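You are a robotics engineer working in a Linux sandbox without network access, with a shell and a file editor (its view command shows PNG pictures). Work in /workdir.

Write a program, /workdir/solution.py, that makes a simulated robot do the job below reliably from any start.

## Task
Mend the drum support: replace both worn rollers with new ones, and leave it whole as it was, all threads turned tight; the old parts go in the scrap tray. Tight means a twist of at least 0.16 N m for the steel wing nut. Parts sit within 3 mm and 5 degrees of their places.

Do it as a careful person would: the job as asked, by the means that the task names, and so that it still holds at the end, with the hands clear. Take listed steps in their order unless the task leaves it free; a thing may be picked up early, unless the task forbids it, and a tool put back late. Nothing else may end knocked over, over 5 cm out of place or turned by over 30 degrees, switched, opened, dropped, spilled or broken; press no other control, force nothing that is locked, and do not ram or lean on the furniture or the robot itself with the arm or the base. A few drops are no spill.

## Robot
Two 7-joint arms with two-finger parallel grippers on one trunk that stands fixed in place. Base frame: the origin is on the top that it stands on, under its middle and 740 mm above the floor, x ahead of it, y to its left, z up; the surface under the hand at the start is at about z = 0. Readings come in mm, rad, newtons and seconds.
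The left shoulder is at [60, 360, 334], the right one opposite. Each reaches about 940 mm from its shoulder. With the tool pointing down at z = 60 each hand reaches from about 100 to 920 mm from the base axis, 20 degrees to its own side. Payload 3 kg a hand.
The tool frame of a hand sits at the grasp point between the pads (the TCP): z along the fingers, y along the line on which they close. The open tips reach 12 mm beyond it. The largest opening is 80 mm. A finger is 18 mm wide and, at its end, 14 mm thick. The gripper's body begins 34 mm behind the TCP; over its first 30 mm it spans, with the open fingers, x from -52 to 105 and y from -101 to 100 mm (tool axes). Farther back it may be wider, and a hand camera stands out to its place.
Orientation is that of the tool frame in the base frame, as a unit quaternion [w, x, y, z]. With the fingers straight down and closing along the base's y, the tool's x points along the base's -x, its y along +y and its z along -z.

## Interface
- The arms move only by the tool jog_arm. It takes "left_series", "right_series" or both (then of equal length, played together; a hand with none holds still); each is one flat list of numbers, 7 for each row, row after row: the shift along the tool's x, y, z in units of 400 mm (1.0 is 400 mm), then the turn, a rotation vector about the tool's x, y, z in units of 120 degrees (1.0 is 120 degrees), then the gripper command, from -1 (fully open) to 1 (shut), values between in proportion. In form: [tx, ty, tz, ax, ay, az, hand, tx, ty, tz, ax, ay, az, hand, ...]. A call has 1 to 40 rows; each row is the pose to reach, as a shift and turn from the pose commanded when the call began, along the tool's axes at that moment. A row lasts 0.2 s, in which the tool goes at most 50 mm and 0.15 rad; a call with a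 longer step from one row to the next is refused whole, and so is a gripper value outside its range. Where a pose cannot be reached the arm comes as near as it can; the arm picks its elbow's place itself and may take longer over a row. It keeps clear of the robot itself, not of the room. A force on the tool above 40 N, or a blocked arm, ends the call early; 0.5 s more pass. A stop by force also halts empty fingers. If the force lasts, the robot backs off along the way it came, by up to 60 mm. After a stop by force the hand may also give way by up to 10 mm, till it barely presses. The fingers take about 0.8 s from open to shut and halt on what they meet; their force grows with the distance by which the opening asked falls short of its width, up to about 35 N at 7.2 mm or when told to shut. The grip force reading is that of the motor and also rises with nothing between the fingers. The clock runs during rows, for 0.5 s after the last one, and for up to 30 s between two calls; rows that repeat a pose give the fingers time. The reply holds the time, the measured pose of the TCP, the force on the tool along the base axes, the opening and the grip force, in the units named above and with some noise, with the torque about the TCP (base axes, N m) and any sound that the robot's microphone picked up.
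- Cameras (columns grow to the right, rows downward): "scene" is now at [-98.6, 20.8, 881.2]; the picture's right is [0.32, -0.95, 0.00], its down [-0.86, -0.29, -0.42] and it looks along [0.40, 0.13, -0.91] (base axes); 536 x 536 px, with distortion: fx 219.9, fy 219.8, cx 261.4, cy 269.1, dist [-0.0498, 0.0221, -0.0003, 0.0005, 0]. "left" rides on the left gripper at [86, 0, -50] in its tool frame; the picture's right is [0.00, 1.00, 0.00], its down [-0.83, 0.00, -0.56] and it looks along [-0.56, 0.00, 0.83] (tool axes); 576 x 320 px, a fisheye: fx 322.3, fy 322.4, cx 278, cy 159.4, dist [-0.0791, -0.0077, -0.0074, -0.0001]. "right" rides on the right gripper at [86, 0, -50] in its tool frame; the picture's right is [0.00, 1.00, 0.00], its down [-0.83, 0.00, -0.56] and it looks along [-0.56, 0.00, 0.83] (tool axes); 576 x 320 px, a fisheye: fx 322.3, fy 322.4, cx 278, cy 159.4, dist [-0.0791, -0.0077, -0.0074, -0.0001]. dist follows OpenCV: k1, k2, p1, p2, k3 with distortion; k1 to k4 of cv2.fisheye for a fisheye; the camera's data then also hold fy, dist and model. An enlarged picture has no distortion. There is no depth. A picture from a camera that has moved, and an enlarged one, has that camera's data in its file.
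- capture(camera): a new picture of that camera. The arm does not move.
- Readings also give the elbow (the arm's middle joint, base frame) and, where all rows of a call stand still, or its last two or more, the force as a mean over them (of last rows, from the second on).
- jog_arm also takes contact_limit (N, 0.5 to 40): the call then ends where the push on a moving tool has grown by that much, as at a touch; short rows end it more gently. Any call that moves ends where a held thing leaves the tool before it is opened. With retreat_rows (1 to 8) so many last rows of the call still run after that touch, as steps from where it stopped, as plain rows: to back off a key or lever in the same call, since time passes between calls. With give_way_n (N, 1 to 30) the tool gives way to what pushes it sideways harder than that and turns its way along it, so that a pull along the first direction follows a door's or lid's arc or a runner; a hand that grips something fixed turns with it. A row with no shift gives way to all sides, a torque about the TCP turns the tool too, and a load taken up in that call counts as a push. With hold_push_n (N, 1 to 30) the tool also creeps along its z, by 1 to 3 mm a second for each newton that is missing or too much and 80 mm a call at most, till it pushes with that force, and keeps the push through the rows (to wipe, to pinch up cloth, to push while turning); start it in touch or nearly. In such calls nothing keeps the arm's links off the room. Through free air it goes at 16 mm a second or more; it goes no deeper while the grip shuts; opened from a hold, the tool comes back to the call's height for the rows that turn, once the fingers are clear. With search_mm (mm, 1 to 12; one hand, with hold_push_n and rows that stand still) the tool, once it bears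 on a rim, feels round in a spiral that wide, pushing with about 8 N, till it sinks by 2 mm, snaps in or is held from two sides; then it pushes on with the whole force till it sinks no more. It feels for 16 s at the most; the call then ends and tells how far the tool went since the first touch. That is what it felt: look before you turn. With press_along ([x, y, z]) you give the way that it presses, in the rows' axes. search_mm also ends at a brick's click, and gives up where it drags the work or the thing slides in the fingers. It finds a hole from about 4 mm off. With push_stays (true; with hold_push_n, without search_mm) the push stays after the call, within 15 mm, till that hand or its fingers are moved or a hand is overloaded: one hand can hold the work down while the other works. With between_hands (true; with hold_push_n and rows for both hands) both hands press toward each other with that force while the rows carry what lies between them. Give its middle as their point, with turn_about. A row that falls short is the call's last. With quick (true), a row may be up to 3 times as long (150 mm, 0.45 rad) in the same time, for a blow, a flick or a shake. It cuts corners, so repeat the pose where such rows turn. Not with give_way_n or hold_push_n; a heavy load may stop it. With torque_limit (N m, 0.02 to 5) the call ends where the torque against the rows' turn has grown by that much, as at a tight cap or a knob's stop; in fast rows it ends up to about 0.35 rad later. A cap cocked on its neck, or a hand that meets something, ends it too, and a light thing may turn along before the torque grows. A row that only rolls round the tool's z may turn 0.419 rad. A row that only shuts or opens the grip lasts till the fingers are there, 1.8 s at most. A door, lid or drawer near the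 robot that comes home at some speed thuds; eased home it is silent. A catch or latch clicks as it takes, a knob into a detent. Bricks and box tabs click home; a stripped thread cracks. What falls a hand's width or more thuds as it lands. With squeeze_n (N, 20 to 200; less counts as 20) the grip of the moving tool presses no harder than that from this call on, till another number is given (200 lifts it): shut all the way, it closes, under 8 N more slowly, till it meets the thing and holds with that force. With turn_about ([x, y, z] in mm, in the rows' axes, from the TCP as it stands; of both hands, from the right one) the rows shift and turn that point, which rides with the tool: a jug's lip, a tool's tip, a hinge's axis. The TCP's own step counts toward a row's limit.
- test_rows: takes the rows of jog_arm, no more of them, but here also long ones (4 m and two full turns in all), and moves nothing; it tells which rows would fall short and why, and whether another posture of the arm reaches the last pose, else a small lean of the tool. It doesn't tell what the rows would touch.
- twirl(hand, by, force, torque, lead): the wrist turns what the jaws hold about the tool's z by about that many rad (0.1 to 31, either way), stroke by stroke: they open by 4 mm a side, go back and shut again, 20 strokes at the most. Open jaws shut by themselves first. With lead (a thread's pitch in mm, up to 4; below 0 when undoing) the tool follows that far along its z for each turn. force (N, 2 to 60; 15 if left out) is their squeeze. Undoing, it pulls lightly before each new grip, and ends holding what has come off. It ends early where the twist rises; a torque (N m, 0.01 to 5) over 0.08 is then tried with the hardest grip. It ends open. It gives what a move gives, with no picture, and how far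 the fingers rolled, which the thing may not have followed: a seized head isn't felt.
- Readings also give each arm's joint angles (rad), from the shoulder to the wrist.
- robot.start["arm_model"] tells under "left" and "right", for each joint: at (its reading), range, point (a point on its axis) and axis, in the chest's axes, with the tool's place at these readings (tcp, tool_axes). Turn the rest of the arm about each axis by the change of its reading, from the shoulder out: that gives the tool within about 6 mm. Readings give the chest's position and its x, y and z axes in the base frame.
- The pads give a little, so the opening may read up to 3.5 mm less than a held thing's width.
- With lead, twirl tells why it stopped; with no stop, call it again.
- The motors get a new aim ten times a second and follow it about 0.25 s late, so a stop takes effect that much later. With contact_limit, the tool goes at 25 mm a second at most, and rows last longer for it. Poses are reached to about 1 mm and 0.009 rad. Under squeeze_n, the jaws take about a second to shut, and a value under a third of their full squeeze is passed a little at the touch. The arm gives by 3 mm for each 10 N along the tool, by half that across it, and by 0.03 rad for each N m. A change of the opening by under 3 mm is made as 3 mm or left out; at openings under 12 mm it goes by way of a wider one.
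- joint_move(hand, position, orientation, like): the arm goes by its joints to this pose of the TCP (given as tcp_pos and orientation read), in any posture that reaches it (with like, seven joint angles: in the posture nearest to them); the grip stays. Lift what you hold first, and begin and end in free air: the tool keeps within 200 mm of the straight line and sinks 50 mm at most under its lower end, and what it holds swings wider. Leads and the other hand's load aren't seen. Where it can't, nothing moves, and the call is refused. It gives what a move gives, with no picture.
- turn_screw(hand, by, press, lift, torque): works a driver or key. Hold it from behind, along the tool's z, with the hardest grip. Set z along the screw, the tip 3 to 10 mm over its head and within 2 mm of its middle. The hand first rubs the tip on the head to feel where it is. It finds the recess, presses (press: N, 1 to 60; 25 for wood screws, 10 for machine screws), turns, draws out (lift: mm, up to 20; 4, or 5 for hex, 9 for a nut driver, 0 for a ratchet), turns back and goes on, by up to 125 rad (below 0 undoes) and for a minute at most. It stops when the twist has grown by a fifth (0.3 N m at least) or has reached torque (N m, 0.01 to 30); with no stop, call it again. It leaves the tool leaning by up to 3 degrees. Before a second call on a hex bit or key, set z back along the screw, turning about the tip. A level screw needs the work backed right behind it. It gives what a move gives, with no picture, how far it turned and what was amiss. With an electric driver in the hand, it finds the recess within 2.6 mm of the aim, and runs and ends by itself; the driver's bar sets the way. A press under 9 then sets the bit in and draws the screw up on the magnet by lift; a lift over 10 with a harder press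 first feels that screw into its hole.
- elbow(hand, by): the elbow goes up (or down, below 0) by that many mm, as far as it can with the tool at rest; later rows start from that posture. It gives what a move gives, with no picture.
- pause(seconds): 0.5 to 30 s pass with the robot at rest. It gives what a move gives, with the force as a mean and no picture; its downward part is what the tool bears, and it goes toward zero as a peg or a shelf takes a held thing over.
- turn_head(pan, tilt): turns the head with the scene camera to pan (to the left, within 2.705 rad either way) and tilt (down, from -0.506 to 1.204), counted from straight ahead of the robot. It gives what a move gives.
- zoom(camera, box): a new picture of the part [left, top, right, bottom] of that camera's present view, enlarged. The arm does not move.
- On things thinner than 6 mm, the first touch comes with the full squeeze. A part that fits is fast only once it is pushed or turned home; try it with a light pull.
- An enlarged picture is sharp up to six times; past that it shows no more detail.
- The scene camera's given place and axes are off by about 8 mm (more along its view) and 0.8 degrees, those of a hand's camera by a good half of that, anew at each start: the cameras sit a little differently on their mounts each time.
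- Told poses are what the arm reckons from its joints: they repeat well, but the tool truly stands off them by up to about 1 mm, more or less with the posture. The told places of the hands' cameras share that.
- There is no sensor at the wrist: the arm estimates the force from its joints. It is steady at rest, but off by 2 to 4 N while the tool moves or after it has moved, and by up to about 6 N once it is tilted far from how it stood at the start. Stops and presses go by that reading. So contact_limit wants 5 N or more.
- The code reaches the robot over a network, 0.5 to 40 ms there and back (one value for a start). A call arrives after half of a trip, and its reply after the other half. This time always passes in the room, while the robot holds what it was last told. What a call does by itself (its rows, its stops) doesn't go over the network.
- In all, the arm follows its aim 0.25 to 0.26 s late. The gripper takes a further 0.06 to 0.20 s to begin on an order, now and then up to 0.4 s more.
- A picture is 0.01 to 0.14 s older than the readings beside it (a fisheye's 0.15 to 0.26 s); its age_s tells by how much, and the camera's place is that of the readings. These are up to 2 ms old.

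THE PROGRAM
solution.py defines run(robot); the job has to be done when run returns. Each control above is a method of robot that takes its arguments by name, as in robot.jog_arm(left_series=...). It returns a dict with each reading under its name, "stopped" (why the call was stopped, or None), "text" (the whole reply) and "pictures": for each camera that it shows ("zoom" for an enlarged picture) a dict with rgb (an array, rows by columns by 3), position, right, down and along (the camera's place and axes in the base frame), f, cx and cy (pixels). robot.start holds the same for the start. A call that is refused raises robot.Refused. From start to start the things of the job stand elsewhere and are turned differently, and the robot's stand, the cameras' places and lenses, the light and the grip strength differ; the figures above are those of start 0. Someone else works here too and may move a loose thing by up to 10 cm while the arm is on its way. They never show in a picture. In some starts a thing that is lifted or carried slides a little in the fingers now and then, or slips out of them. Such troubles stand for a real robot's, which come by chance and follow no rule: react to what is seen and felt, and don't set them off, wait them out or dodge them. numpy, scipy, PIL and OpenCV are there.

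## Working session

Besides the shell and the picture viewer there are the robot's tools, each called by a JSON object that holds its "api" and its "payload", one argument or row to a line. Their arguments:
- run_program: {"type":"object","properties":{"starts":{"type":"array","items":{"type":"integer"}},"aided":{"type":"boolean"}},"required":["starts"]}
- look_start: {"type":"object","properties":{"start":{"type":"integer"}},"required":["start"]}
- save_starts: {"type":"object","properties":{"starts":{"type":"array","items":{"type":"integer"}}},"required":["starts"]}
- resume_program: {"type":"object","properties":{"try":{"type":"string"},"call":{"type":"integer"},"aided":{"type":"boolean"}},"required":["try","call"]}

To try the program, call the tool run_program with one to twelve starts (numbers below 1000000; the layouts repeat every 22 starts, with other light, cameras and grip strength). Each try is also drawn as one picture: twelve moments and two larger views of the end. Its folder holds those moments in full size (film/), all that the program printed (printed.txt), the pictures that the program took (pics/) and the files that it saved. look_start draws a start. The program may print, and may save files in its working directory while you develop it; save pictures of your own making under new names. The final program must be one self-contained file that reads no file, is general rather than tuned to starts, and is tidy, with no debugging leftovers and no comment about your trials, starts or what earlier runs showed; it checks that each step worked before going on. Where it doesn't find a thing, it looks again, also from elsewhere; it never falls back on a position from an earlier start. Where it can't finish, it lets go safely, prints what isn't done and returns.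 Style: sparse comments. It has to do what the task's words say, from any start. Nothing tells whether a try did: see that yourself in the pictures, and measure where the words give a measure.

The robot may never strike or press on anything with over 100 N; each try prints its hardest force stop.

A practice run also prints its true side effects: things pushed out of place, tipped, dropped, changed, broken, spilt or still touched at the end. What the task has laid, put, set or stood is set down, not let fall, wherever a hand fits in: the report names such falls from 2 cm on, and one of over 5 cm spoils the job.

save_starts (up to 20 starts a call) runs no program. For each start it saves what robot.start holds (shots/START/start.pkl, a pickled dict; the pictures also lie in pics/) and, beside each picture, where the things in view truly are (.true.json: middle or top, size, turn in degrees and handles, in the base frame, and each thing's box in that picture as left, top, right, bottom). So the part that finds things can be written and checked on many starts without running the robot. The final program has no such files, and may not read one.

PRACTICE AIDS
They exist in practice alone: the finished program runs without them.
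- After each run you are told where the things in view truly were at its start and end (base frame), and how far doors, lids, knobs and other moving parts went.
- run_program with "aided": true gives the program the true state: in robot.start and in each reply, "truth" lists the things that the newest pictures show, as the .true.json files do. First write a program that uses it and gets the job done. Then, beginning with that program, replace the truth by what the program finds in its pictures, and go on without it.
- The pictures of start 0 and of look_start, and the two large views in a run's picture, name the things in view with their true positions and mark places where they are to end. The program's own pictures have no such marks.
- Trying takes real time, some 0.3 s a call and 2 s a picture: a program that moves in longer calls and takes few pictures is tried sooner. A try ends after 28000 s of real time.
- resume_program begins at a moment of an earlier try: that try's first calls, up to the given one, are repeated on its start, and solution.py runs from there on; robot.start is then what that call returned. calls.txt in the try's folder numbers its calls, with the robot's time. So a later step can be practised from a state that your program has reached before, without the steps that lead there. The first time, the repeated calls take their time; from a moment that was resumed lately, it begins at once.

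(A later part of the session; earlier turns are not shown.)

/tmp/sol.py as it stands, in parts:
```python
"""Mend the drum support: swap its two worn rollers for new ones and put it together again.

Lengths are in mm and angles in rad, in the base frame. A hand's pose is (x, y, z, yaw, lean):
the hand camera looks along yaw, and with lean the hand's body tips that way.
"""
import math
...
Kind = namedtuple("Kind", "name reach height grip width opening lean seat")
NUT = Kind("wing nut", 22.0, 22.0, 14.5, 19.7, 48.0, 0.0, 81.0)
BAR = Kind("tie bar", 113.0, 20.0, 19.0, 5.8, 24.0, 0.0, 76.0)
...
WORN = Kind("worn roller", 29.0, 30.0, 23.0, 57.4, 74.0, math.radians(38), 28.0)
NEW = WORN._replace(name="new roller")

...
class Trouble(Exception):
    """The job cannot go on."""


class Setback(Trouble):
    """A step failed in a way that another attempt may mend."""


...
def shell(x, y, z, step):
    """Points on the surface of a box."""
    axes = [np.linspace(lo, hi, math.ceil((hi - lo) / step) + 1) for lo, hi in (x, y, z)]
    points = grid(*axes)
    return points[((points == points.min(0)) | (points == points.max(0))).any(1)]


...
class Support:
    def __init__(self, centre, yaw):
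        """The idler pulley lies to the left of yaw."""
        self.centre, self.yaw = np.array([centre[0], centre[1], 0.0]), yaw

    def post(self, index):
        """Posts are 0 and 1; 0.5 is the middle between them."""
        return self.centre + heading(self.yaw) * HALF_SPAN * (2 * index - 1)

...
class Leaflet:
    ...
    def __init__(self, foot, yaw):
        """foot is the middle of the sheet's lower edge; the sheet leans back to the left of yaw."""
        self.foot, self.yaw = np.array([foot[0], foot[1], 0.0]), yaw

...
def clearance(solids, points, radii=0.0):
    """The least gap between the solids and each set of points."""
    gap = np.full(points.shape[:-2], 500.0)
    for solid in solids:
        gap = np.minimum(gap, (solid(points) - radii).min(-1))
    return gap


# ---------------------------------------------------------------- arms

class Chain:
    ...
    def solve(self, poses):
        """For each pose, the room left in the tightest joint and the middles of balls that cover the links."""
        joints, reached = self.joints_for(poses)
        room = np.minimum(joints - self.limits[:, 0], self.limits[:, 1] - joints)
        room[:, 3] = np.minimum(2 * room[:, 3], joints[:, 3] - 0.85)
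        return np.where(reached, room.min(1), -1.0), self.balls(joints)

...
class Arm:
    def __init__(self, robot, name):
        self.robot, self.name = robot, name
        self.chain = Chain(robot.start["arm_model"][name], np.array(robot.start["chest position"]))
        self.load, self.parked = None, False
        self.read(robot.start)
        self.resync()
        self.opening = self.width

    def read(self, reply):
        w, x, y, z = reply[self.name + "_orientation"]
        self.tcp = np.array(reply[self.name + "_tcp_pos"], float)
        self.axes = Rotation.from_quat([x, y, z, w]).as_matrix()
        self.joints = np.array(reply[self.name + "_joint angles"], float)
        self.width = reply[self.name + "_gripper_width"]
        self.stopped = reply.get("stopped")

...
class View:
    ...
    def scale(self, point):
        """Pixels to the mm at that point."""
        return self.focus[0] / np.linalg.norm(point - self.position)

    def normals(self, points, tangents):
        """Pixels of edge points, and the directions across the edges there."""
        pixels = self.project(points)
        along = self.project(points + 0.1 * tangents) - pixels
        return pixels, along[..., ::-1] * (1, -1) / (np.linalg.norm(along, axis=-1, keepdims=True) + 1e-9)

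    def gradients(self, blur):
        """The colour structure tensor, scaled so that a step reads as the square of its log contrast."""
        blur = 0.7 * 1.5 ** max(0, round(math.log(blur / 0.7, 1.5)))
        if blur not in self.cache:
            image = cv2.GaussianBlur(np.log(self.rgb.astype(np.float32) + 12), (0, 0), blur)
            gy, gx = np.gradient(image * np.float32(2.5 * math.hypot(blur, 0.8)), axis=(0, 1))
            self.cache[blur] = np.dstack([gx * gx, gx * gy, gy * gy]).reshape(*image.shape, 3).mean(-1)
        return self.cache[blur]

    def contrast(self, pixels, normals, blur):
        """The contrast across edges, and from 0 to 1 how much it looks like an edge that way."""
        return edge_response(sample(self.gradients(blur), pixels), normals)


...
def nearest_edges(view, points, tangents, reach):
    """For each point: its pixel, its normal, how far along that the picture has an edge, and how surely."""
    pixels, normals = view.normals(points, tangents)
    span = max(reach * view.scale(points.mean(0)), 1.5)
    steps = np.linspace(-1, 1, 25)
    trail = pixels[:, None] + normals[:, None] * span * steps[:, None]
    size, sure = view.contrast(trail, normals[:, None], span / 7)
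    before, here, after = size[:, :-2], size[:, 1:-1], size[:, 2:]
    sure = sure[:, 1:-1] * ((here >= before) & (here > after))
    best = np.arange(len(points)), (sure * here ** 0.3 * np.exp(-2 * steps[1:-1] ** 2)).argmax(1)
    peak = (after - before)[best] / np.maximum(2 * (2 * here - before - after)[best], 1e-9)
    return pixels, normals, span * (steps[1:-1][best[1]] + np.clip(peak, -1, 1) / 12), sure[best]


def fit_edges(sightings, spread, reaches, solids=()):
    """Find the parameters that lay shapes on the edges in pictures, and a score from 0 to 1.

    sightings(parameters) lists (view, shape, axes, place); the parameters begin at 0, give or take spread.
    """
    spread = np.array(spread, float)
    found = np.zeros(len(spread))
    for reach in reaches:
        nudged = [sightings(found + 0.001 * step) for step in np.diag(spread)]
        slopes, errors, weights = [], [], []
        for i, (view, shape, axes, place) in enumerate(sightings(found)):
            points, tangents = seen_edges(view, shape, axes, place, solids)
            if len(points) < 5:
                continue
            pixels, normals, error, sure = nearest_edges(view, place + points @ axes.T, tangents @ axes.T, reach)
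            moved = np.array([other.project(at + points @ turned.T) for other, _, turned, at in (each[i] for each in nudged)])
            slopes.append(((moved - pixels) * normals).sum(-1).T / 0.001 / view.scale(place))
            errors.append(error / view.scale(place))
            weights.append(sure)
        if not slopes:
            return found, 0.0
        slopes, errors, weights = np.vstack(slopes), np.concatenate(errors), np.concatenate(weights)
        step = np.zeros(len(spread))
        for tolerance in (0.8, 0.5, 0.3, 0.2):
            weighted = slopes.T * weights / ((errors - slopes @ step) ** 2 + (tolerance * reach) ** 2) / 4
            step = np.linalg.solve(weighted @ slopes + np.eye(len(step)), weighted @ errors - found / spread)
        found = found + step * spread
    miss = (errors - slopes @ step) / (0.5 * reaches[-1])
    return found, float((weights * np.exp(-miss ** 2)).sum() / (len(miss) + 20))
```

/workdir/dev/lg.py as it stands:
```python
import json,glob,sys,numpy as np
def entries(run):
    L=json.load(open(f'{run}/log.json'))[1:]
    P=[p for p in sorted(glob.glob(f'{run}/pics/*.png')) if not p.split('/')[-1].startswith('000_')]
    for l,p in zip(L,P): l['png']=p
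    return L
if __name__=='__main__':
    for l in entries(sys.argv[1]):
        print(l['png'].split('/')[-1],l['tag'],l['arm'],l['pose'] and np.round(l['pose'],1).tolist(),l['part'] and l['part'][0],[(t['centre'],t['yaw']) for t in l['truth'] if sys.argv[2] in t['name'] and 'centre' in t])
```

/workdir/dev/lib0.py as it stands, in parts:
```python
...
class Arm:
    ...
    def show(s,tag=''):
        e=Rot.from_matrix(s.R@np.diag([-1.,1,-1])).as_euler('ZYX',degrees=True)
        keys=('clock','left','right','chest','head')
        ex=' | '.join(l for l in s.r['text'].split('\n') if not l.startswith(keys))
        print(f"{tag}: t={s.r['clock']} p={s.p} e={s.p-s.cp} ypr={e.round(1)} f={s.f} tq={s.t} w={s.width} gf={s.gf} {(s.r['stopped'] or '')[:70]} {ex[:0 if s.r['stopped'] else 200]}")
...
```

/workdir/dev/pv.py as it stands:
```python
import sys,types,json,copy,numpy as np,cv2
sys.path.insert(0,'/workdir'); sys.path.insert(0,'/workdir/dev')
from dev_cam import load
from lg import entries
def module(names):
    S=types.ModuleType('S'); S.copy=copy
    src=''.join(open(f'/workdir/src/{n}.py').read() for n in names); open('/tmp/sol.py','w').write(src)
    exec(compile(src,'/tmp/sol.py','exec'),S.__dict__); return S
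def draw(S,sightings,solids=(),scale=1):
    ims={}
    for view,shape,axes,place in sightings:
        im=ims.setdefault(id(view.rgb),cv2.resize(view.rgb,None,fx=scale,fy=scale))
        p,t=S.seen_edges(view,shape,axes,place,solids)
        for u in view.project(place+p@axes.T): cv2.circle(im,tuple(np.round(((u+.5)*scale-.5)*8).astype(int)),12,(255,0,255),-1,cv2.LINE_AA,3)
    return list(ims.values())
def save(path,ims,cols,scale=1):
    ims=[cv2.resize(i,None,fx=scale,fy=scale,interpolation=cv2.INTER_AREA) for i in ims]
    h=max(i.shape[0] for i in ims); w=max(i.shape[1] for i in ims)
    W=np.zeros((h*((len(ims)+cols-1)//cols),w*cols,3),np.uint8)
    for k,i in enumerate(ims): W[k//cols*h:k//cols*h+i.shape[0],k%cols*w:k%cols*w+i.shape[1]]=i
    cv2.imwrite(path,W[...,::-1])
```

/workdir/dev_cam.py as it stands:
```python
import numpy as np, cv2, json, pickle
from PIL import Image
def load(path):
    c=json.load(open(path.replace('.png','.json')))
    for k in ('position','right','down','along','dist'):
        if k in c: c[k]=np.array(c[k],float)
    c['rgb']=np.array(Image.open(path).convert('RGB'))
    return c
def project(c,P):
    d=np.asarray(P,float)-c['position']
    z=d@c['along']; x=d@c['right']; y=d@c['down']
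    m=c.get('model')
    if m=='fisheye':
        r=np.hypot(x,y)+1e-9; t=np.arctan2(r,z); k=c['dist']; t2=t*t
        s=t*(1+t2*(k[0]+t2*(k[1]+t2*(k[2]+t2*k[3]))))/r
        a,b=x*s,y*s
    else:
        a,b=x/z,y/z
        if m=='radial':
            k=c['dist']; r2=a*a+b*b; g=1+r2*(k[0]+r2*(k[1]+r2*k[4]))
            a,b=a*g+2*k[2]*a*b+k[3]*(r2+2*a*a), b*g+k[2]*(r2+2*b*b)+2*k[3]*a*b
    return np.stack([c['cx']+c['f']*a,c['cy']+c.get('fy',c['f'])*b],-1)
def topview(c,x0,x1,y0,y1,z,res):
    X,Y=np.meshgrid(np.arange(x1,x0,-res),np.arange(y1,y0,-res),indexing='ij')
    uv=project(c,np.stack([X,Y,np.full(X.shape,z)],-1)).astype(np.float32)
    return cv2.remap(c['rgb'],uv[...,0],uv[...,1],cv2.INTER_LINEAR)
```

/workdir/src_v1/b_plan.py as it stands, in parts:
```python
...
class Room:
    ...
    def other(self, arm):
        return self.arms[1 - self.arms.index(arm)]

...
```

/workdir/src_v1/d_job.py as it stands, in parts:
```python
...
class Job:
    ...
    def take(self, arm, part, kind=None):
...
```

View /tmp/a.png

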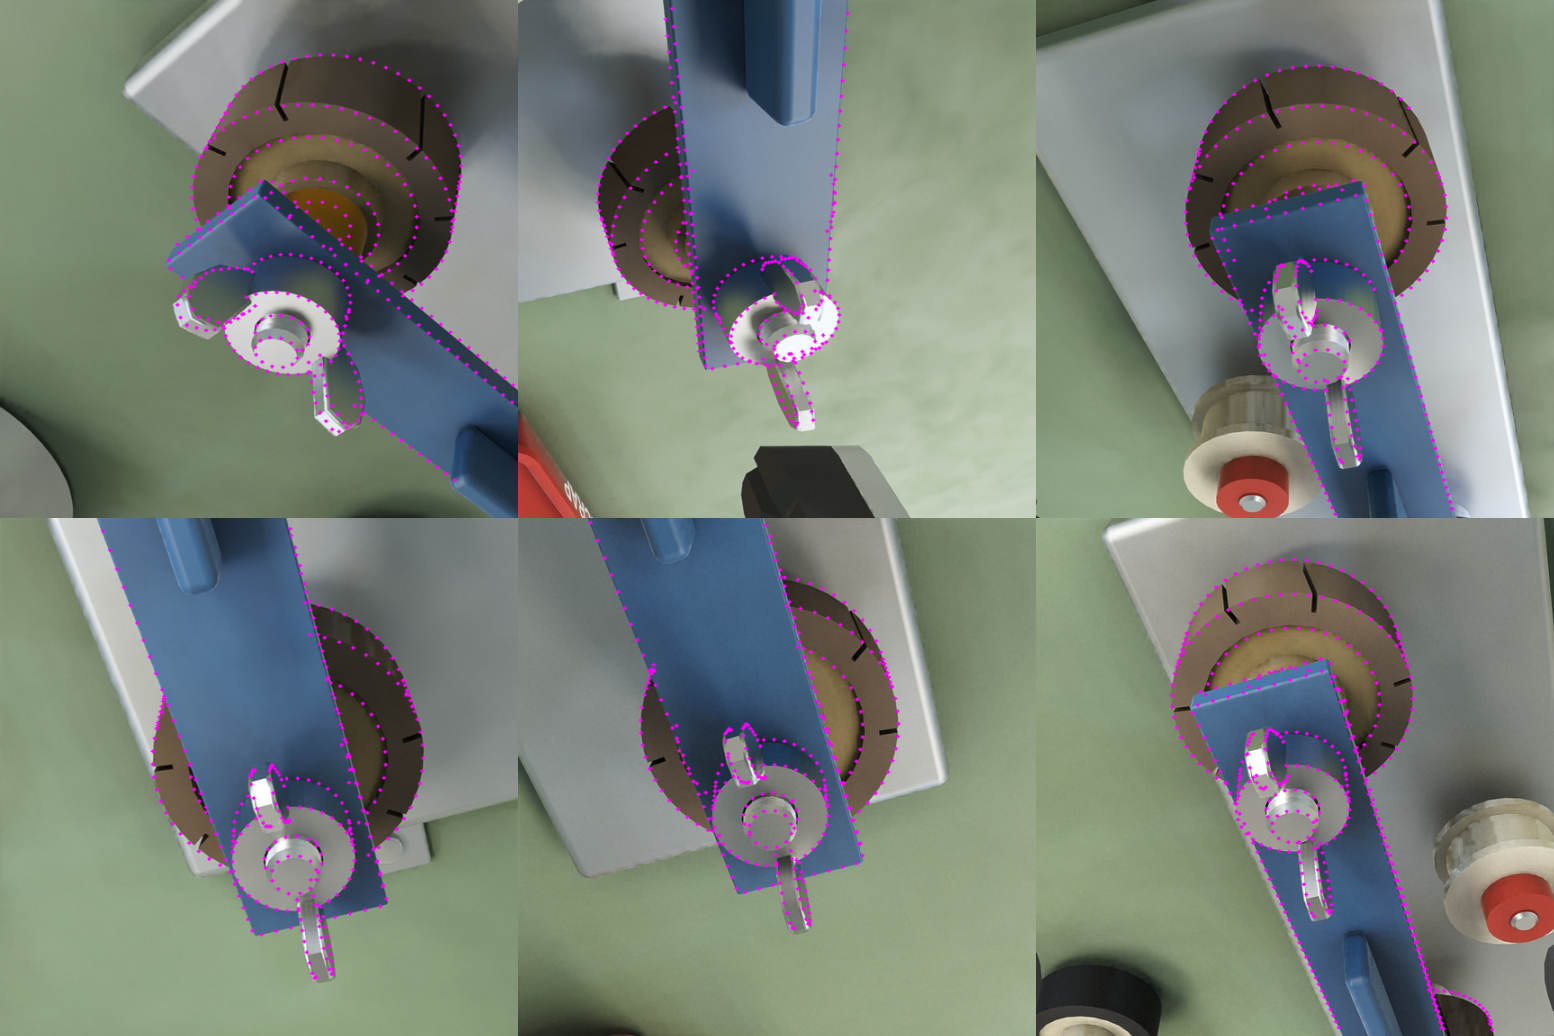

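```bash
cd /workdir && rm src/a_shape.py && python - <<'EOF'
s=open('src/a_core.py').read()
arms=s[s.index('# ---------------------------------------------------------------- arms'):]
open('src/b_arms.py','w').write('\n\n'+arms)
EOF
cat > src/a_core.py <<'EOF'
"""Mend the drum support: swap its two worn rollers for new ones and put it together again.

Lengths are in mm and angles in rad, in the base frame. A hand's pose is (x, y, z, yaw, lean):
the hand camera looks along yaw, and with lean the hand's body tips that way.
"""
import copy
import math
from collections import namedtuple

import cv2
import numpy as np
from scipy.optimize import least_squares
from scipy.spatial.transform import Rotation

PI = math.pi
UP = np.array([0.0, 0.0, 1.0])
HALF_SPAN = 90.0
PLATE_TOP = 18.0
STUD_TOP = 96.7
THREAD_PITCH = 1.5
CRUISE = 135.0
FLAT = PI / 8  # between a nut's wings and the flats of its hub


class Trouble(Exception):
    """The job cannot go on."""


class Setback(Trouble):
    """A step failed in a way that another attempt may mend."""


def wrap(angle, period=2 * PI):
    return (angle + period / 2) % period - period / 2


def unit(vectors):
    return vectors / (np.linalg.norm(vectors, axis=-1, keepdims=True) + 1e-12)


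def heading(yaw):
    yaw = np.asarray(yaw, float)
    return np.stack([np.cos(yaw), np.sin(yaw), np.zeros_like(yaw)], -1)


def spin(yaw):
    return np.stack([heading(yaw), heading(np.asarray(yaw) + PI / 2), np.broadcast_to(UP, heading(yaw).shape)], -1)


def rotation(vector):
    return Rotation.from_rotvec(vector).as_matrix()


def tool_axes(pose):
    pose = np.asarray(pose, float)
    ahead, side = heading(pose[..., 3]), heading(pose[..., 3] + PI / 2)
    c, s = np.cos(pose[..., 4:5]), np.sin(pose[..., 4:5])
    return np.stack([s * UP - c * ahead, side, -s * ahead - c * UP], -1)


def at_height(pose, z):
    pose = np.array(pose, float)
    pose[..., 2] = z
    return pose


def flat_distance(a, b):
    return np.linalg.norm(np.asarray(a)[..., :2] - np.asarray(b)[..., :2], axis=-1)


def stride(a, b, step, turn):
    return max(np.linalg.norm(b[:3] - a[:3]) / step, np.linalg.norm(b[3:] - a[3:]) / turn)


def between(a, b, step, turn):
    count = max(1, math.ceil(stride(a, b, step, turn) - 1e-6))
    return a + (b - a) * np.linspace(0, 1, count + 1)[1:, None]


def grid(*axes):
    return np.stack(np.meshgrid(*axes, indexing="ij"), -1).reshape(-1, len(axes))


def span(limit, step):
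    return np.arange(-(limit // step), limit // step + 1) * float(step)


# ---------------------------------------------------------------- solids, as distance functions

def prism(centre, z0, z1, half=(0.0, 0.0), yaw=0.0, radius=0.0):
    """An upright box, grown sideways by radius."""
    c, s = math.cos(yaw), math.sin(yaw)

    def distance(points):
        x, y, z = points[..., 0] - centre[0], points[..., 1] - centre[1], points[..., 2]
        x, y = np.abs(c * x + s * y) - half[0], np.abs(c * y - s * x) - half[1]
        return corner(corner(x, y) - radius, np.maximum(z - z1, z0 - z))
    return distance


def corner(a, b):
    return np.sqrt(np.maximum(a, 0) ** 2 + np.maximum(b, 0) ** 2) + np.minimum(np.maximum(a, b), 0)


def tube(inner, outer, z0, z1):
    def distance(points):
        r, z = np.sqrt(points[..., 0] ** 2 + points[..., 1] ** 2), points[..., 2]
        return corner(np.maximum(inner - r, r - outer), np.maximum(z0 - z, z - z1))
    return distance


def rod(a, b, radius):
    a, b = np.array(a, float), np.array(b, float)

    def distance(points):
        t = np.clip((points - a) @ (b - a) / max((b - a) @ (b - a), 1e-9), 0, 1)
        return np.linalg.norm(points - a - t[..., None] * (b - a), axis=-1) - radius
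    return distance


def union(*solids):
    return lambda points: np.min([solid(points) for solid in solids], 0)


def placed(solid, place, axes=np.eye(3)):
    place, axes = np.array(place, float), np.array(axes)
    return lambda points: solid((points - place) @ axes)


def clearance(solids, points, radii=0.0):
    """The least gap between the solids and each set of points."""
    gap = np.full(points.shape[:-2], 500.0)
    for solid in solids:
        gap = np.minimum(gap, (solid(points) - radii).min(-1))
    return gap


def unblocked(solid, points, eye, steps):
    return solid(points[..., None, :] + unit(eye - points)[..., None, :] * steps[:, None]).min(-1) > -0.25


def shell(x, y, z, step):
    """Points on the surface of a box."""
    axes = [np.linspace(lo, hi, math.ceil((hi - lo) / step) + 1) for lo, hi in (x, y, z)]
    points = grid(*axes)
    return points[((points == points.min(0)) | (points == points.max(0))).any(1)]


def hand_points(opening, step):
    h = opening / 2
    finger = np.vstack([shell((-9, 9), (h, h + 14), (-8, 12), step * 0.7),
                        shell((-10, 10), (h + 9, h + 20), (-18, -18), step),
                        shell((-10, 10), (h + 13, h + 27), (-34, -28), step)])
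    return np.vstack([finger, finger * (1, -1, 1),
                      shell((-19, 19), (-101, 101), (-50, -34), step),
                      shell((-26, 26), (-102, 102), (-150, -70), step * 2.5),
                      shell((-52, -26), (-17, 17), (-90, -44), step),
                      shell((74, 110), (-14, 14), (-88, -46), step * 1.5),
                      shell((30, 74), (-14, 14), (-90, -74), step * 2)])


def hand_solid(opening):
    """What of the hand stands in its own camera's way."""
    h = opening / 2
    side = union(prism((0, h + 8), -9, 12.5, (9.5, 8)), prism((0, h + 17), -36, -9, (11, 12)),
                 prism((0, 0), -70, -33, (20, 102)))
    return lambda points: side(np.where((False, True, False), np.abs(points), points))


def trunk_solids():
    solids = [prism((0, 0), 0, 55, radius=50), prism((20, 0), 45, 98, (52, 30)),
              prism((-70, 0), 0, 200, (65, 40)), rod((-15, 0, 90), (-100, 0, 850), 34)]
    for y in (-360, 360):
        solids += [prism((30, y), 0, 30, (105, 100)), prism((60, y), 0, 400, radius=75)]
    return solids


# ---------------------------------------------------------------- shapes

class Shape:
    """A thing in its own frame: its solid, and the edges that it shows, as points with tangents."""

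    def __init__(self, solid, lines, walls=(), step=2.0):
        """lines are chains of corners; walls are upright cylinders, each (radius, z0, z1)."""
        self.solid, self.lines, self.walls = solid, lines, walls
        points, tangents = [], []
        for line in lines:
            sides = np.diff(line, axis=0)
            run = np.concatenate([[0], np.linalg.norm(sides, axis=1).cumsum()])
            count = max(1, round(run[-1] / step))
            marks = (np.arange(count) + 0.5) * run[-1] / count
            side = np.searchsorted(run, marks) - 1
            tangents.append(unit(sides)[side])
            points.append(line[side] + tangents[-1] * (marks - run[side])[:, None])
        self.points = np.vstack(points)
        self.flanks = np.array([(radius, z, side) for radius, z0, z1 in walls for side in (-1, 1)
                                for z in np.arange(z0 + step / 2, z1, step)]).reshape(-1, 3)
        self.tangents = np.vstack([*tangents, np.tile(UP, (len(self.flanks), 1))])
        self.middle = UP * (self.points[:, 2].min() + self.points[:, 2].max()) / 2
        self.radius = np.linalg.norm(self.points - self.middle, axis=1).max()
        self.steps = np.geomspace(1, 1.5 * np.ptp(self.points[:, 2]) + 5, 12 + int(self.radius / 6))

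    def edges(self, eyes):
        """For each place of the eye: the edge points, and which of them the shape itself does not hide."""
        radius, z, side = self.flanks.T
        away = np.maximum(np.hypot(eyes[:, :1], eyes[:, 1:2]), 1e-6)
        angles = np.arctan2(eyes[:, 1:2], eyes[:, :1]) + side * np.arccos(np.minimum(radius / away, 1))
        points = np.concatenate([np.tile(self.points, (len(eyes), 1, 1)),
                                 heading(angles) * radius[:, None] + UP * z[:, None]], 1)
        return points, unblocked(self.solid, points, eyes[:, None], self.steps)


def rings(radii, heights):
    return [heading(np.linspace(0, 2 * PI, 61)) * radius + UP * z for radius in radii for z in heights]


def rectangles(x, y, heights):
    return [np.array([(x, y, z), (-x, y, z), (-x, -y, z), (x, -y, z), (x, y, z)], float) for z in heights]


def nut_shape(profile=((9, 3), (14, 5), (19.5, 11), (21.5, 18), (18.5, 22), (13, 19.5), (8.5, 12), (7.5, 6)), half=1.6, hub=(5.2, 11, 11)):
    profile = np.array([*profile, profile[0]], float)
    outward = unit(np.diff(profile, axis=0)[:, ::-1] * (1, -1))

    def wings(points):
        flat = np.stack([np.abs(points[..., 0]), points[..., 2]], -1)
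        return corner((flat @ outward.T - (profile[1:] * outward).sum(1)).max(-1), np.abs(points[..., 1]) - half)
    faces = [np.insert(profile * (x, 1), 1, y, 1) for x in (-1, 1) for y in (-half, half)]
    return Shape(union(tube(hub[0], hub[1], 0, hub[2]), wings), rings(hub[:2], (0, hub[2])) + faces, [(hub[1], 0, hub[2])])


def bar_shape(x=112, y=14, h=5, rx=36, ry=3, rh=20, hole=7):
    holes = [ring + (x, 0, 0) for ring in rings([hole], (0, h)) for x in (-HALF_SPAN, HALF_SPAN)]
    rib = [np.array([(-rx, y, h), (rx, y, h), (rx, y, rh), (-rx, y, rh), (-rx, y, h)], float) for y in (-ry, ry)]
    ends = [np.array([(x, -ry, z), (x, ry, z)], float) for x in (-rx, rx) for z in (h, rh)]
    return Shape(union(prism((0, 0), 0, h, (x, y)), prism((0, 0), 0, rh, (rx, ry))), rectangles(x, y, (0, h)) + holes + rib + ends, step=3)


def roller_shape(tyre=29, rim=21, boss=13, bore=6.75, edge=4):
    solid = union(tube(rim, tyre, edge, 30 - edge), tube(bore, tyre, 9, 21), tube(bore, boss, 0, 30))
    return Shape(solid, rings((rim, tyre), (edge, 30 - edge)) + rings((bore, boss), (0, 30)), [(tyre, edge, 30 - edge)], step=3)


def sleeve_shape(inner=6.75, outer=10.5, h=18):
    return Shape(tube(inner, outer, 0, h), rings((inner, outer), (0, h)), [(outer, 0, h)], step=1.5)


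# grip: height of the TCP over the part's foot; seat: height of that foot on the support.
Kind = namedtuple("Kind", "name shape tint reach height grip width opening lean seat round")
NUT = Kind("wing nut", nut_shape(), "steel", 22.0, 22.0, 14.5, 19.7, 48.0, 0.0, 81.0, False)
BAR = Kind("tie bar", bar_shape(), "blue", 113.0, 20.0, 19.0, 5.8, 24.0, 0.0, 76.0, False)
SLEEVE = Kind("sleeve", sleeve_shape(), "brass", 10.5, 18.0, 15.0, 20.3, 42.0, 0.0, 58.0, True)
WORN = Kind("worn roller", roller_shape(), "brown", 29.0, 30.0, 23.0, 57.4, 74.0, math.radians(38), 28.0, True)
NEW = WORN._replace(name="new roller", tint="black")


def upright(kind):
    return kind._replace(lean=0.0) if kind.lean else kind


def stack_shape():
    """One end of the whole support, about its post, with x pointing outward."""
    layers = [(kind.shape, UP * kind.seat - (HALF_SPAN * (kind is BAR), 0, 0)) for kind in (WORN, SLEEVE, BAR, NUT)]
    lines = [line + place for shape, place in layers for line in shape.lines] + rings([4], [STUD_TOP])
    walls = [(radius, z0 + place[2], z1 + place[2]) for shape, place in layers for radius, z0, z1 in shape.walls]
    solid = union(tube(-9, 5, 0, STUD_TOP), *(placed(shape.solid, place) for shape, place in layers))
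    stack = Shape(solid, lines, walls, step=3)
    near = np.concatenate([stack.points[:, 0] > -50, np.ones(len(stack.flanks), bool)])
    stack.points, stack.tangents, stack.radius = stack.points[near[:len(stack.points)]], stack.tangents[near], 62.0
    return stack


# ---------------------------------------------------------------- things

class Part:
    def __init__(self, kind, place, yaw=0.0, post=None):
        """place is the middle of its foot; post is where it sits on the support, if it does."""
        self.kind, self.place, self.axes, self.post = kind, np.array(place, float), spin(yaw), post

    @property
    def yaw(self):
        return math.atan2(self.axes[1, 0], self.axes[0, 0])

    @property
    def tilt(self):
        return math.acos(np.clip(self.axes[2, 2], -1, 1))

    @property
    def centre(self):
        return self.place + self.axes @ self.kind.shape.middle

    def solid(self):
        return placed(self.kind.shape.solid, self.place, self.axes)

    def points(self):
        return self.place + self.kind.shape.points @ self.axes.T


class Support:
    def __init__(self, centre, yaw):
        """The idler pulley lies to the left of yaw."""
        self.centre, self.yaw = np.array([centre[0], centre[1], 0.0]), yaw

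    def post(self, index):
        """Posts are 0 and 1; 0.5 is the middle between them."""
        return self.centre + heading(self.yaw) * HALF_SPAN * (2 * index - 1)

    def solids(self):
        side = heading(self.yaw + PI / 2)
        return [prism(self.centre + 17 * side, 0, PLATE_TOP, (130, 55), self.yaw),
                prism(self.centre + 17 * side, 0, 7, (152, 12), self.yaw),
                prism(self.centre + 45 * side, 26, 48, radius=22), prism(self.centre + 45 * side, 0, 59, radius=11),
                prism(self.post(0), 0, STUD_TOP, radius=5), prism(self.post(1), 0, STUD_TOP, radius=5)]


class Tray:
    FLOOR, RIM = 4.0, 35.0

    def __init__(self, centre, yaw):
        self.centre, self.yaw = np.array([centre[0], centre[1], 0.0]), yaw

    def solid(self):
        outer = prism(self.centre, 0, self.RIM, (85, 55), self.yaw)
        inner = prism(self.centre, -99, 999, (72, 42), self.yaw, 6)
        return lambda points: np.maximum(outer(points), -inner(points))

    def holds(self, place):
        return bool((np.abs((place - self.centre) @ spin(self.yaw))[:2] < (60, 30)).all())


class Leaflet:
    WIDTH, DEPTH, HEIGHT, SLOPE = 420.0, 193.0, 265.0, math.radians(28)

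    def __init__(self, foot, yaw):
        """foot is the middle of the sheet's lower edge; the sheet leans back to the left of yaw."""
        self.foot, self.yaw = np.array([foot[0], foot[1], 0.0]), yaw

    def solid(self):
        back = heading(self.yaw + PI / 2)
        box = prism(self.foot + back * self.DEPTH / 2, 0, self.HEIGHT, (self.WIDTH / 2, self.DEPTH / 2), self.yaw, 10)
        front = UP * math.sin(self.SLOPE) - back * math.cos(self.SLOPE)
        return lambda points: np.maximum(box(points), (points - self.foot) @ front - 10)
EOF
cat > src/c_view.py <<'EOF'


# ---------------------------------------------------------------- pictures

class View:
    """A picture with its camera, and with the pose and opening of the hand that carried it."""

    def __init__(self, picture, tcp=np.zeros(3), tool=np.eye(3), opening=None):
        self.rgb = np.ascontiguousarray(picture["rgb"])
        self.position = np.array(picture["position"], float)
        self.axes = np.column_stack([picture["right"], picture["down"], picture["along"]])
        self.focus = np.array([picture["f"], picture.get("fy", picture["f"])])
        self.middle = np.array([picture["cx"], picture["cy"]])
        self.model, self.dist = picture.get("model"), picture.get("dist")
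        self.tcp, self.tool = np.array(tcp), np.array(tool)
        self.hand = [] if opening is None else [placed(hand_solid(opening), tcp, tool)]
        self.cache = {}

    def corrected(self, error):
        """The same picture, with the camera shifted and turned along the tool's axes."""
        view = copy.copy(self)
        view.position = self.position + self.tool @ error[:3]
        view.axes = rotation(self.tool @ error[3:]) @ self.axes
        return view

    def project(self, points):
        x, y, z = np.moveaxis((points - self.position) @ self.axes, -1, 0)
        k = self.dist
        if self.model == "fisheye":
            r = np.hypot(x, y) + 1e-9
            t = np.minimum(np.arctan2(r, z), 1.35)
            scale = t * (1 + t ** 2 * (k[0] + t ** 2 * (k[1] + t ** 2 * (k[2] + t ** 2 * k[3])))) / r
        else:
            scale = 1 / np.maximum(z, 1e-3)
            if self.model == "radial":
                r2 = np.minimum((x * x + y * y) * scale ** 2, 9)
                scale = scale * (1 + r2 * (k[0] + r2 * (k[1] + r2 * k[4])))
        return np.stack([x * scale, y * scale], -1) * self.focus + self.middle

    def shows(self, points, solids=(), start=3.0):
        """Which of the points are in the picture and not behind the hand or a solid."""
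        pixels = self.project(points)
        seen = ((pixels > 3) & (pixels < np.array(self.rgb.shape[1::-1]) - 4)).all(-1)
        for solid in (*self.hand, *solids):
            near = points[seen]
            if len(near):
                far = min(np.linalg.norm(near[0] - self.position) - 45, 320)
                probe = near[0] + unit(self.position - near[0]) * np.arange(0, far, 10)[:, None]
                steps = np.arange(start, far, 3.0)
                close = np.interp(steps, np.arange(0, far, 10), solid(probe)) < np.linalg.norm(near - near[0], axis=1).max() + 15
                if close.any():
                    seen[seen] = unblocked(solid, near, self.position, steps[close])
        return seen

    def scale(self, point):
        """Pixels to the mm at that point."""
        return self.focus[0] / np.linalg.norm(point - self.position)

    def toward(self, point, radius, pitch):
        """A small plain view aimed at the point, with pitch mm to a pixel; and the places that its pixels show."""
        along = unit(point - self.position)
        right = unit(np.cross(self.axes[:, 1], along))
        down, marks = np.cross(along, right), span(radius, pitch)
        plane = point + marks[:, None, None] * down + marks[:, None] * right
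        smooth = cv2.GaussianBlur(self.rgb, (0, 0), max(0.1, 0.4 * pitch * self.scale(point)))
        rgb = cv2.remap(smooth, self.project(plane).astype(np.float32), None, cv2.INTER_LINEAR, borderMode=cv2.BORDER_REPLICATE)
        return View(dict(rgb=rgb, position=self.position, right=right, down=down, along=along, cx=len(marks) // 2,
                         cy=len(marks) // 2, f=np.linalg.norm(point - self.position) / pitch)), plane

    def normals(self, points, tangents):
        """Pixels of edge points, and the directions across the edges there."""
        pixels = self.project(points)
        return pixels, unit(self.project(points + 0.1 * tangents) - pixels)[..., ::-1] * (1, -1)

    def gradients(self, blur):
        """The colour structure tensor, scaled so that a step reads as the square of its log contrast."""
        blur = 0.7 * 1.5 ** max(0, round(math.log(blur / 0.7, 1.5)))
        if blur not in self.cache:
            image = cv2.GaussianBlur(np.log(self.rgb.astype(np.float32) + 12), (0, 0), blur)
            gy, gx = np.gradient(image * np.float32(2.5 * math.hypot(blur, 0.8)), axis=(0, 1))
            self.cache[blur] = np.dstack([gx * gx, gx * gy, gy * gy]).reshape(*image.shape, 3).mean(-1)
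        return self.cache[blur]


def sample(image, pixels):
    flat = pixels.reshape(-1, 2).astype(np.float32)
    values = cv2.remap(image, np.resize(flat, (len(flat) // 1024 + 1, 1024, 2)), None, cv2.INTER_LINEAR)
    return values.reshape(-1, *image.shape[2:])[:len(flat)].reshape(pixels.shape[:-1] + image.shape[2:])


def edge_response(tensor, normals):
    """The contrast across edges with these normals, and from 0 to 1 how much each looks like an edge."""
    x, y = normals[..., 0], normals[..., 1]
    across = np.maximum(tensor[..., 0] * x * x + 2 * tensor[..., 1] * x * y + tensor[..., 2] * y * y, 0)
    along = np.maximum(tensor[..., 0] + tensor[..., 2] - across, 0)
    return np.sqrt(across), across / (across + 5 * along + 0.08 ** 2)


# ---------------------------------------------------------------- laying shapes on the edges in pictures

def edge_maps(view, point, radius, pitch, solids):
    """A small view toward the point, and for eight directions how near each of its pixels is to such an edge."""
    small, plane = view.toward(point, radius, pitch)
    tensor = small.gradients(0.7)
    pixels = grid(*[np.arange(len(plane))] * 2)[:, ::-1].reshape(*plane.shape[:2], 2)
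    seen = view.shows(plane[::3, ::3].reshape(-1, 3), solids, start=16).reshape(plane[::3, ::3].shape[:2])
    seen = cv2.resize(seen.astype(np.uint8), plane.shape[:2], interpolation=cv2.INTER_NEAREST) > 0
    maps = []
    for normal in heading(np.arange(8) * PI / 8)[:, :2]:
        size, sure = edge_response(tensor, normal)
        size = size.astype(np.float32)
        ridge = (size >= sample(size, pixels + normal)) & (size >= sample(size, pixels - normal))
        near = cv2.GaussianBlur(cv2.dilate((sure * ridge).astype(np.float32), np.ones((3, 3))), (0, 0), 0.9)
        maps.append(np.where(seen, near - 0.5 * cv2.GaussianBlur(near, (0, 0), 5), 0.2))
    return small, np.array(maps, np.float32)


def search(views, shape, turns, centre, shifts, pitch, solids=()):
    """How well the shape matches with each of the turns and its middle at each of the shifts from centre."""
    scores = np.zeros((len(turns), len(shifts)))
    rows = np.vstack([shifts.T, np.ones(len(shifts))]).astype(np.float32)
    for view in views:
        small, maps = edge_maps(view, centre, 1.15 * shape.radius + np.linalg.norm(shifts, axis=1).max(), pitch, solids)
        points, seen = shape.edges((view.position - centre) @ turns + shape.middle)
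        points = centre + (points - shape.middle) @ turns.swapaxes(1, 2)
        pixels, normals = small.normals(points, shape.tangents @ turns.swapaxes(1, 2))
        layers = np.round(np.arctan2(normals[..., 1], normals[..., 0]) * 8 / PI).astype(np.int32) % 8
        slopes = np.stack([small.project(points + step) - pixels for step in np.eye(3)] + [pixels + 0.5], -1).astype(np.float32)
        side = maps.shape[1]
        for i in range(len(turns)):
            u, v = np.clip(slopes[i, seen[i]].swapaxes(0, 1) @ rows, 0, side - 1).astype(np.int32)
            scores[i] += maps.take((layers[i, seen[i], None] * side + v) * side + u).sum(0) / (seen[i].sum() + 10)
    return scores / len(views)


def seen_edges(view, shape, axes, place, solids):
    """The edge points of a shape that the view shows, and their tangents, in the shape's own frame."""
    points, seen = (value[0] for value in shape.edges((view.position - place)[None] @ axes))
    seen[seen] = view.shows(place + points[seen] @ axes.T, solids)
    return points[seen], shape.tangents[seen]


def nearest_edges(view, points, tangents, reach):
    """For each point: its pixel, its normal, how far along that the picture has an edge, and how surely."""
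    pixels, normals = view.normals(points, tangents)
    length = max(reach * view.scale(points.mean(0)), 1.5)
    steps = np.linspace(-1, 1, 25)
    trail = pixels[:, None] + normals[:, None] * length * steps[:, None]
    size, sure = edge_response(sample(view.gradients(length / 7), trail), normals[:, None])
    before, here, after = size[:, :-2], size[:, 1:-1], size[:, 2:]
    sure = sure[:, 1:-1] * ((here >= before) & (here > after))
    best = np.arange(len(points)), (sure * here ** 0.3 * np.exp(-2 * steps[1:-1] ** 2)).argmax(1)
    peak = (after - before)[best] / np.maximum(2 * (2 * here - before - after)[best], 1e-9)
    return pixels, normals, length * (steps[1:-1][best[1]] + np.clip(peak, -1, 1) / 12), sure[best]


def fit_edges(sightings, spread, reaches, solids=(), start=None):
    """Find the parameters that lay shapes on the edges in pictures, and a score from 0 to 1.

    sightings(parameters) lists (view, shape, axes, place); the parameters are 0, give or take spread.
    """
    spread = np.array(spread, float)
    found = np.zeros(len(spread)) if start is None else start
    for reach in reaches:
        nudged = [sightings(found + 0.001 * step) for step in np.diag(spread)]
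        slopes, errors, weights = [], [], []
        for i, (view, shape, axes, place) in enumerate(sightings(found)):
            points, tangents = seen_edges(view, shape, axes, place, solids)
            if len(points) < 5:
                continue
            world = place + points @ axes.T
            pixels, normals, error, sure = nearest_edges(view, world, tangents @ axes.T, reach)
            moved = np.array([other.project(at + points @ turned.T) for other, _, turned, at in (each[i] for each in nudged)])
            slopes.append(((moved - pixels) * normals).sum(-1).T / 0.001 / view.scale(world.mean(0)))
            errors.append(error / view.scale(world.mean(0)))
            weights.append(sure)
        if not slopes:
            return found, 0.0
        slopes, errors, weights = np.vstack(slopes), np.concatenate(errors), np.concatenate(weights)
        step = np.zeros(len(spread))
        for tolerance in (0.8, 0.5, 0.3, 0.2):
            weighted = slopes.T * weights / ((errors - slopes @ step) ** 2 + (tolerance * reach) ** 2) / 4
            step = np.linalg.solve(weighted @ slopes + np.eye(len(step)), weighted @ errors - found / spread)
        found = found + step * spread
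    miss = (errors - slopes @ step) / (0.5 * reaches[-1])
    return found, float((weights * np.exp(-miss ** 2)).sum() / (len(miss) + 20))


def match(views, shape, turns, centre, shifts, spread, solids=(), pitch=1.0, tries=3, frame=np.eye(3), finest=1.0):
    """Search for a shape and refine the best matches. A list of (score, axes, place), best first.

    spread is the play of its middle and of its turn along the frame's axes.
    """
    scores = search(views, shape, turns, centre, shifts, pitch, solids)
    results = []
    for _ in range(tries):
        i, j = np.unravel_index(scores.argmax(), scores.shape)
        alike = np.linalg.norm(turns - turns[i], axis=(1, 2)) < 0.55
        scores[np.ix_(alike, np.linalg.norm(shifts - shifts[j], axis=1) < 5 * pitch)] = -1

        def sightings(change):
            axes = rotation(frame @ change[3:]) @ turns[i]
            place = centre + shifts[j] + frame @ change[:3] - axes @ shape.middle
            return [(view, shape, axes, place) for view in views]
        change, score = fit_edges(sightings, spread, np.geomspace(3 * pitch, finest, 5), solids)
        results.append((score, *sightings(change)[0][2:]))
        if scores.max() < 0:
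            break
    return sorted(results, key=lambda result: -result[0])


def calibrate(sights, support):
    """From views of the support's ends, each (view, post): where it stands, the camera's error, and a score."""
    stack = stack_shape()
    spread = np.array([20, 20, 0.05, 6, 6, 6, 0.008, 0.008, 0.008])

    def sightings(found):
        true = Support(support.centre[:2] + found[:2], support.yaw + found[2])
        return [(view.corrected(found[3:]), stack, spin(true.yaw + PI * (1 - post)), true.post(post)) for view, post in sights]

    def apparent(view, axes, place):
        return (place + stack.middle - view.position) @ view.axes
    seen = []
    for view, _, axes, place in sightings(np.zeros(9)):
        shifts = grid(span(30, 2.5), span(30, 2.5), [0]) + grid([0], [0], span(12, 6))[:, None] @ view.axes.T
        turns = spin(span(0.1, 0.05)) @ axes
        _, axes, place = match([view], stack, turns, place + stack.middle, shifts.reshape(-1, 3), [5, 5, 5, 0.01, 0.01, 0.05], pitch=1.3)[0]
        seen.append(apparent(view, axes, place))

    def misses(found):
        now = [apparent(view, axes, place) for view, _, axes, place in sightings(found)]
        return np.concatenate([((np.array(now) - seen) * (1, 1, 0.5)).ravel(), found / spread])
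    first = least_squares(misses, np.zeros(9), loss="soft_l1", x_scale=spread).x
    found, score = fit_edges(sightings, spread, (2.5, 2, 1.5, 1.2, 1.2), start=first)
    return Support(support.centre[:2] + found[:2], support.yaw + found[2]), found[3:], score
EOF
cat >> dev/pv.py <<'EOF'
def view_of(S,l,err=None):
    v=S.View(load(l['png']),l['tcp'],l['axes'],l['width']) if l['arm'] else S.View(load(l['png']))
    return v if err is None else v.corrected(err)
def true_support(S,run):
    t=json.load(open(run+'/log.json'))[0]['truth']; b=[x for x in t if x['name']=='tie bar'][0]; i=[x for x in t if x['name']=='idler pulley'][0]
    yaw=np.radians(b['yaw'])
    if S.heading(yaw+np.pi/2)@(np.array(i['centre'])-b['centre'])<0: yaw+=np.pi
    n=np.mean([x['centre'] for x in t if x['name'] in('worn roller','tie bar','steel wing nut')],0)
    return S.Support(n,yaw)
EOF
cat > dev/cal.py <<'EOF'
import sys,glob,pickle,time; sys.path.insert(0,'/workdir/dev')
from pv import *
S=module(['a_core','c_view']); np.set_printoptions(suppress=True,linewidth=200)
rng=np.random.default_rng(int(time.time()))
for run in sys.argv[1:]:
  L=entries(run); out={}
  for arm in ('left','right'):
    sup=true_support(S,run)
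    G=[l for l in L if l['tag']=='gauge' and l['arm']==arm]
    sights=[(view_of(S,l),int(S.flat_distance(l['pose'],sup.post(1))<S.flat_distance(l['pose'],sup.post(0)))) for l in G]
    t0=time.time()
    s,e,sc=S.calibrate(sights,S.Support(sup.centre+rng.uniform(-14,14,3),sup.yaw+rng.uniform(-.05,.05)))
    print(run[5:],arm,len(G),(s.centre-sup.centre)[:2].round(2),np.degrees(s.yaw-sup.yaw).round(2),e[:3].round(1),np.degrees(e[3:]).round(2),round(sc,2),round(time.time()-t0,1))
    out[arm]=e
  pickle.dump(out,open(run+'/cal.pkl','wb'))
EOF
export OMP_NUM_THREADS=1 OPENBLAS_NUM_THREADS=1; (python dev/cal.py runs/019_* > /tmp/o1 & python dev/cal.py runs/020_* runs/017_* > /tmp/o2; wait); cat /tmp/o1 /tmp/o2
```

```text
019_start0 left 4 [-0.42  0.78] -0.0 [-0.5 -0.3 -6.3] [-0.26  0.26  0.22] 0.63 1.7
019_start0 right 4 [-0.71 -0.11] 0.07 [ 2.  -4.1  1.6] [0.07 0.27 0.19] 0.63 1.5
019_start1 left 4 [0.92 0.85] 0.1 [-7.1 -1.8 -2.4] [ 0.1  -0.11 -0.07] 0.68 1.6
019_start1 right 4 [0.57 0.08] -0.09 [  7.6   0.2 -10.9] [-0.3   0.05 -0.16] 0.63 1.5
019_start12 left 4 [1.11 0.28] 0.05 [ 3.9 -4.7 -4.4] [ 0.17  0.07 -0.08] 0.67 1.6
019_start12 right 4 [0.09 0.27] 0.0 [-5.1 -7.4  0.4] [ 0.03  0.02 -0.18] 0.69 1.6
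019_start14 left 4 [1.05 0.54] 0.01 [-2.2 -5.3  8.4] [-0.13 -0.09 -0.38] 0.63 1.6
019_start14 right 4 [-0.08  0.03] -0.12 [-2.5  0.7 -5. ] [-0.48 -0.02  0.3 ] 0.67 1.6
019_start2 left 4 [-0.4  -1.01] -0.04 [ 5.   3.8 -3. ] [ 0.41 -0.02 -0.2 ] 0.64 1.6
019_start2 right 4 [1.19 0.41] -0.15 [-3.1 -0.5  3.6] [ 0.33 -0.23 -0.14] 0.64 1.6
019_start4 left 4 [-0.92  0.85] -0.11 [ 0.3 -0.5  1.7] [-0.4  -0.34  0.5 ] 0.7 1.6
019_start4 right 4 [-0.4  -0.36] -0.06 [-5.5  0.5  7.4] [-0.11  0.08  0.32] 0.68 1.7
020_start21 left 4 [-0.18  0.53] 0.06 [ 3.4 -2.4 -4.4] [ 0.07 -0.09  0.09] 0.61 1.8
020_start21 right 4 [0.29 0.15] 0.03 [ 3.6 -2.8 -6.7] [-0.22 -0.15 -0.57] 0.67 1.6
020_start3 left 4 [ 1.45 -0.15] 0.01 [-8.  -4.1  7.5] [-0.34  0.06 -0.58] 0.68 1.6
020_start3 right 4 [-0.09 -0.04] 0.01 [-2.   0.2  1.3] [-0.36 -0.15 -0.44] 0.67 1.7
020_start6 left 4 [0.43 0.51] 0.09 [-0.4 -3.3  2.2] [-0.06 -0.09 -0.1 ] 0.65 1.6
020_start6 right 4 [0.03 0.69] 0.02 [ 0.7 -2.5 -2. ] [ 0.   -0.43  0.21] 0.65 1.7
020_start7 left 4 [0.75 0.6 ] -0.01 [3.7 1.7 0.6] [-0.48  0.03 -0.31] 0.65 1.5
020_start7 right 4 [-1.01  0.58] 0.12 [ 6.6 -0.4  5.1] [-0.48  0.19  0.52] 0.64 1.6
017_start0 left 4 [-0.42  0.78] -0.03 [-0.3 -0.1 -6.4] [-0.24  0.24  0.26] 0.64 1.6
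017_start0 right 4 [-0.74  0.09] 0.09 [ 2.5 -3.6  1.8] [0.2  0.12 0.26] 0.6 1.7
017_start5 left 4 [-0.66  1.36] 0.04 [ 1.1  4.  -0.7] [-0.14 -0.02 -0.34] 0.64 1.6
017_start5 right 4 [-0.68 -0.03] 0.0 [-0.1  2.   1.9] [ 0.02 -0.09 -0.02] 0.63 1.8
```

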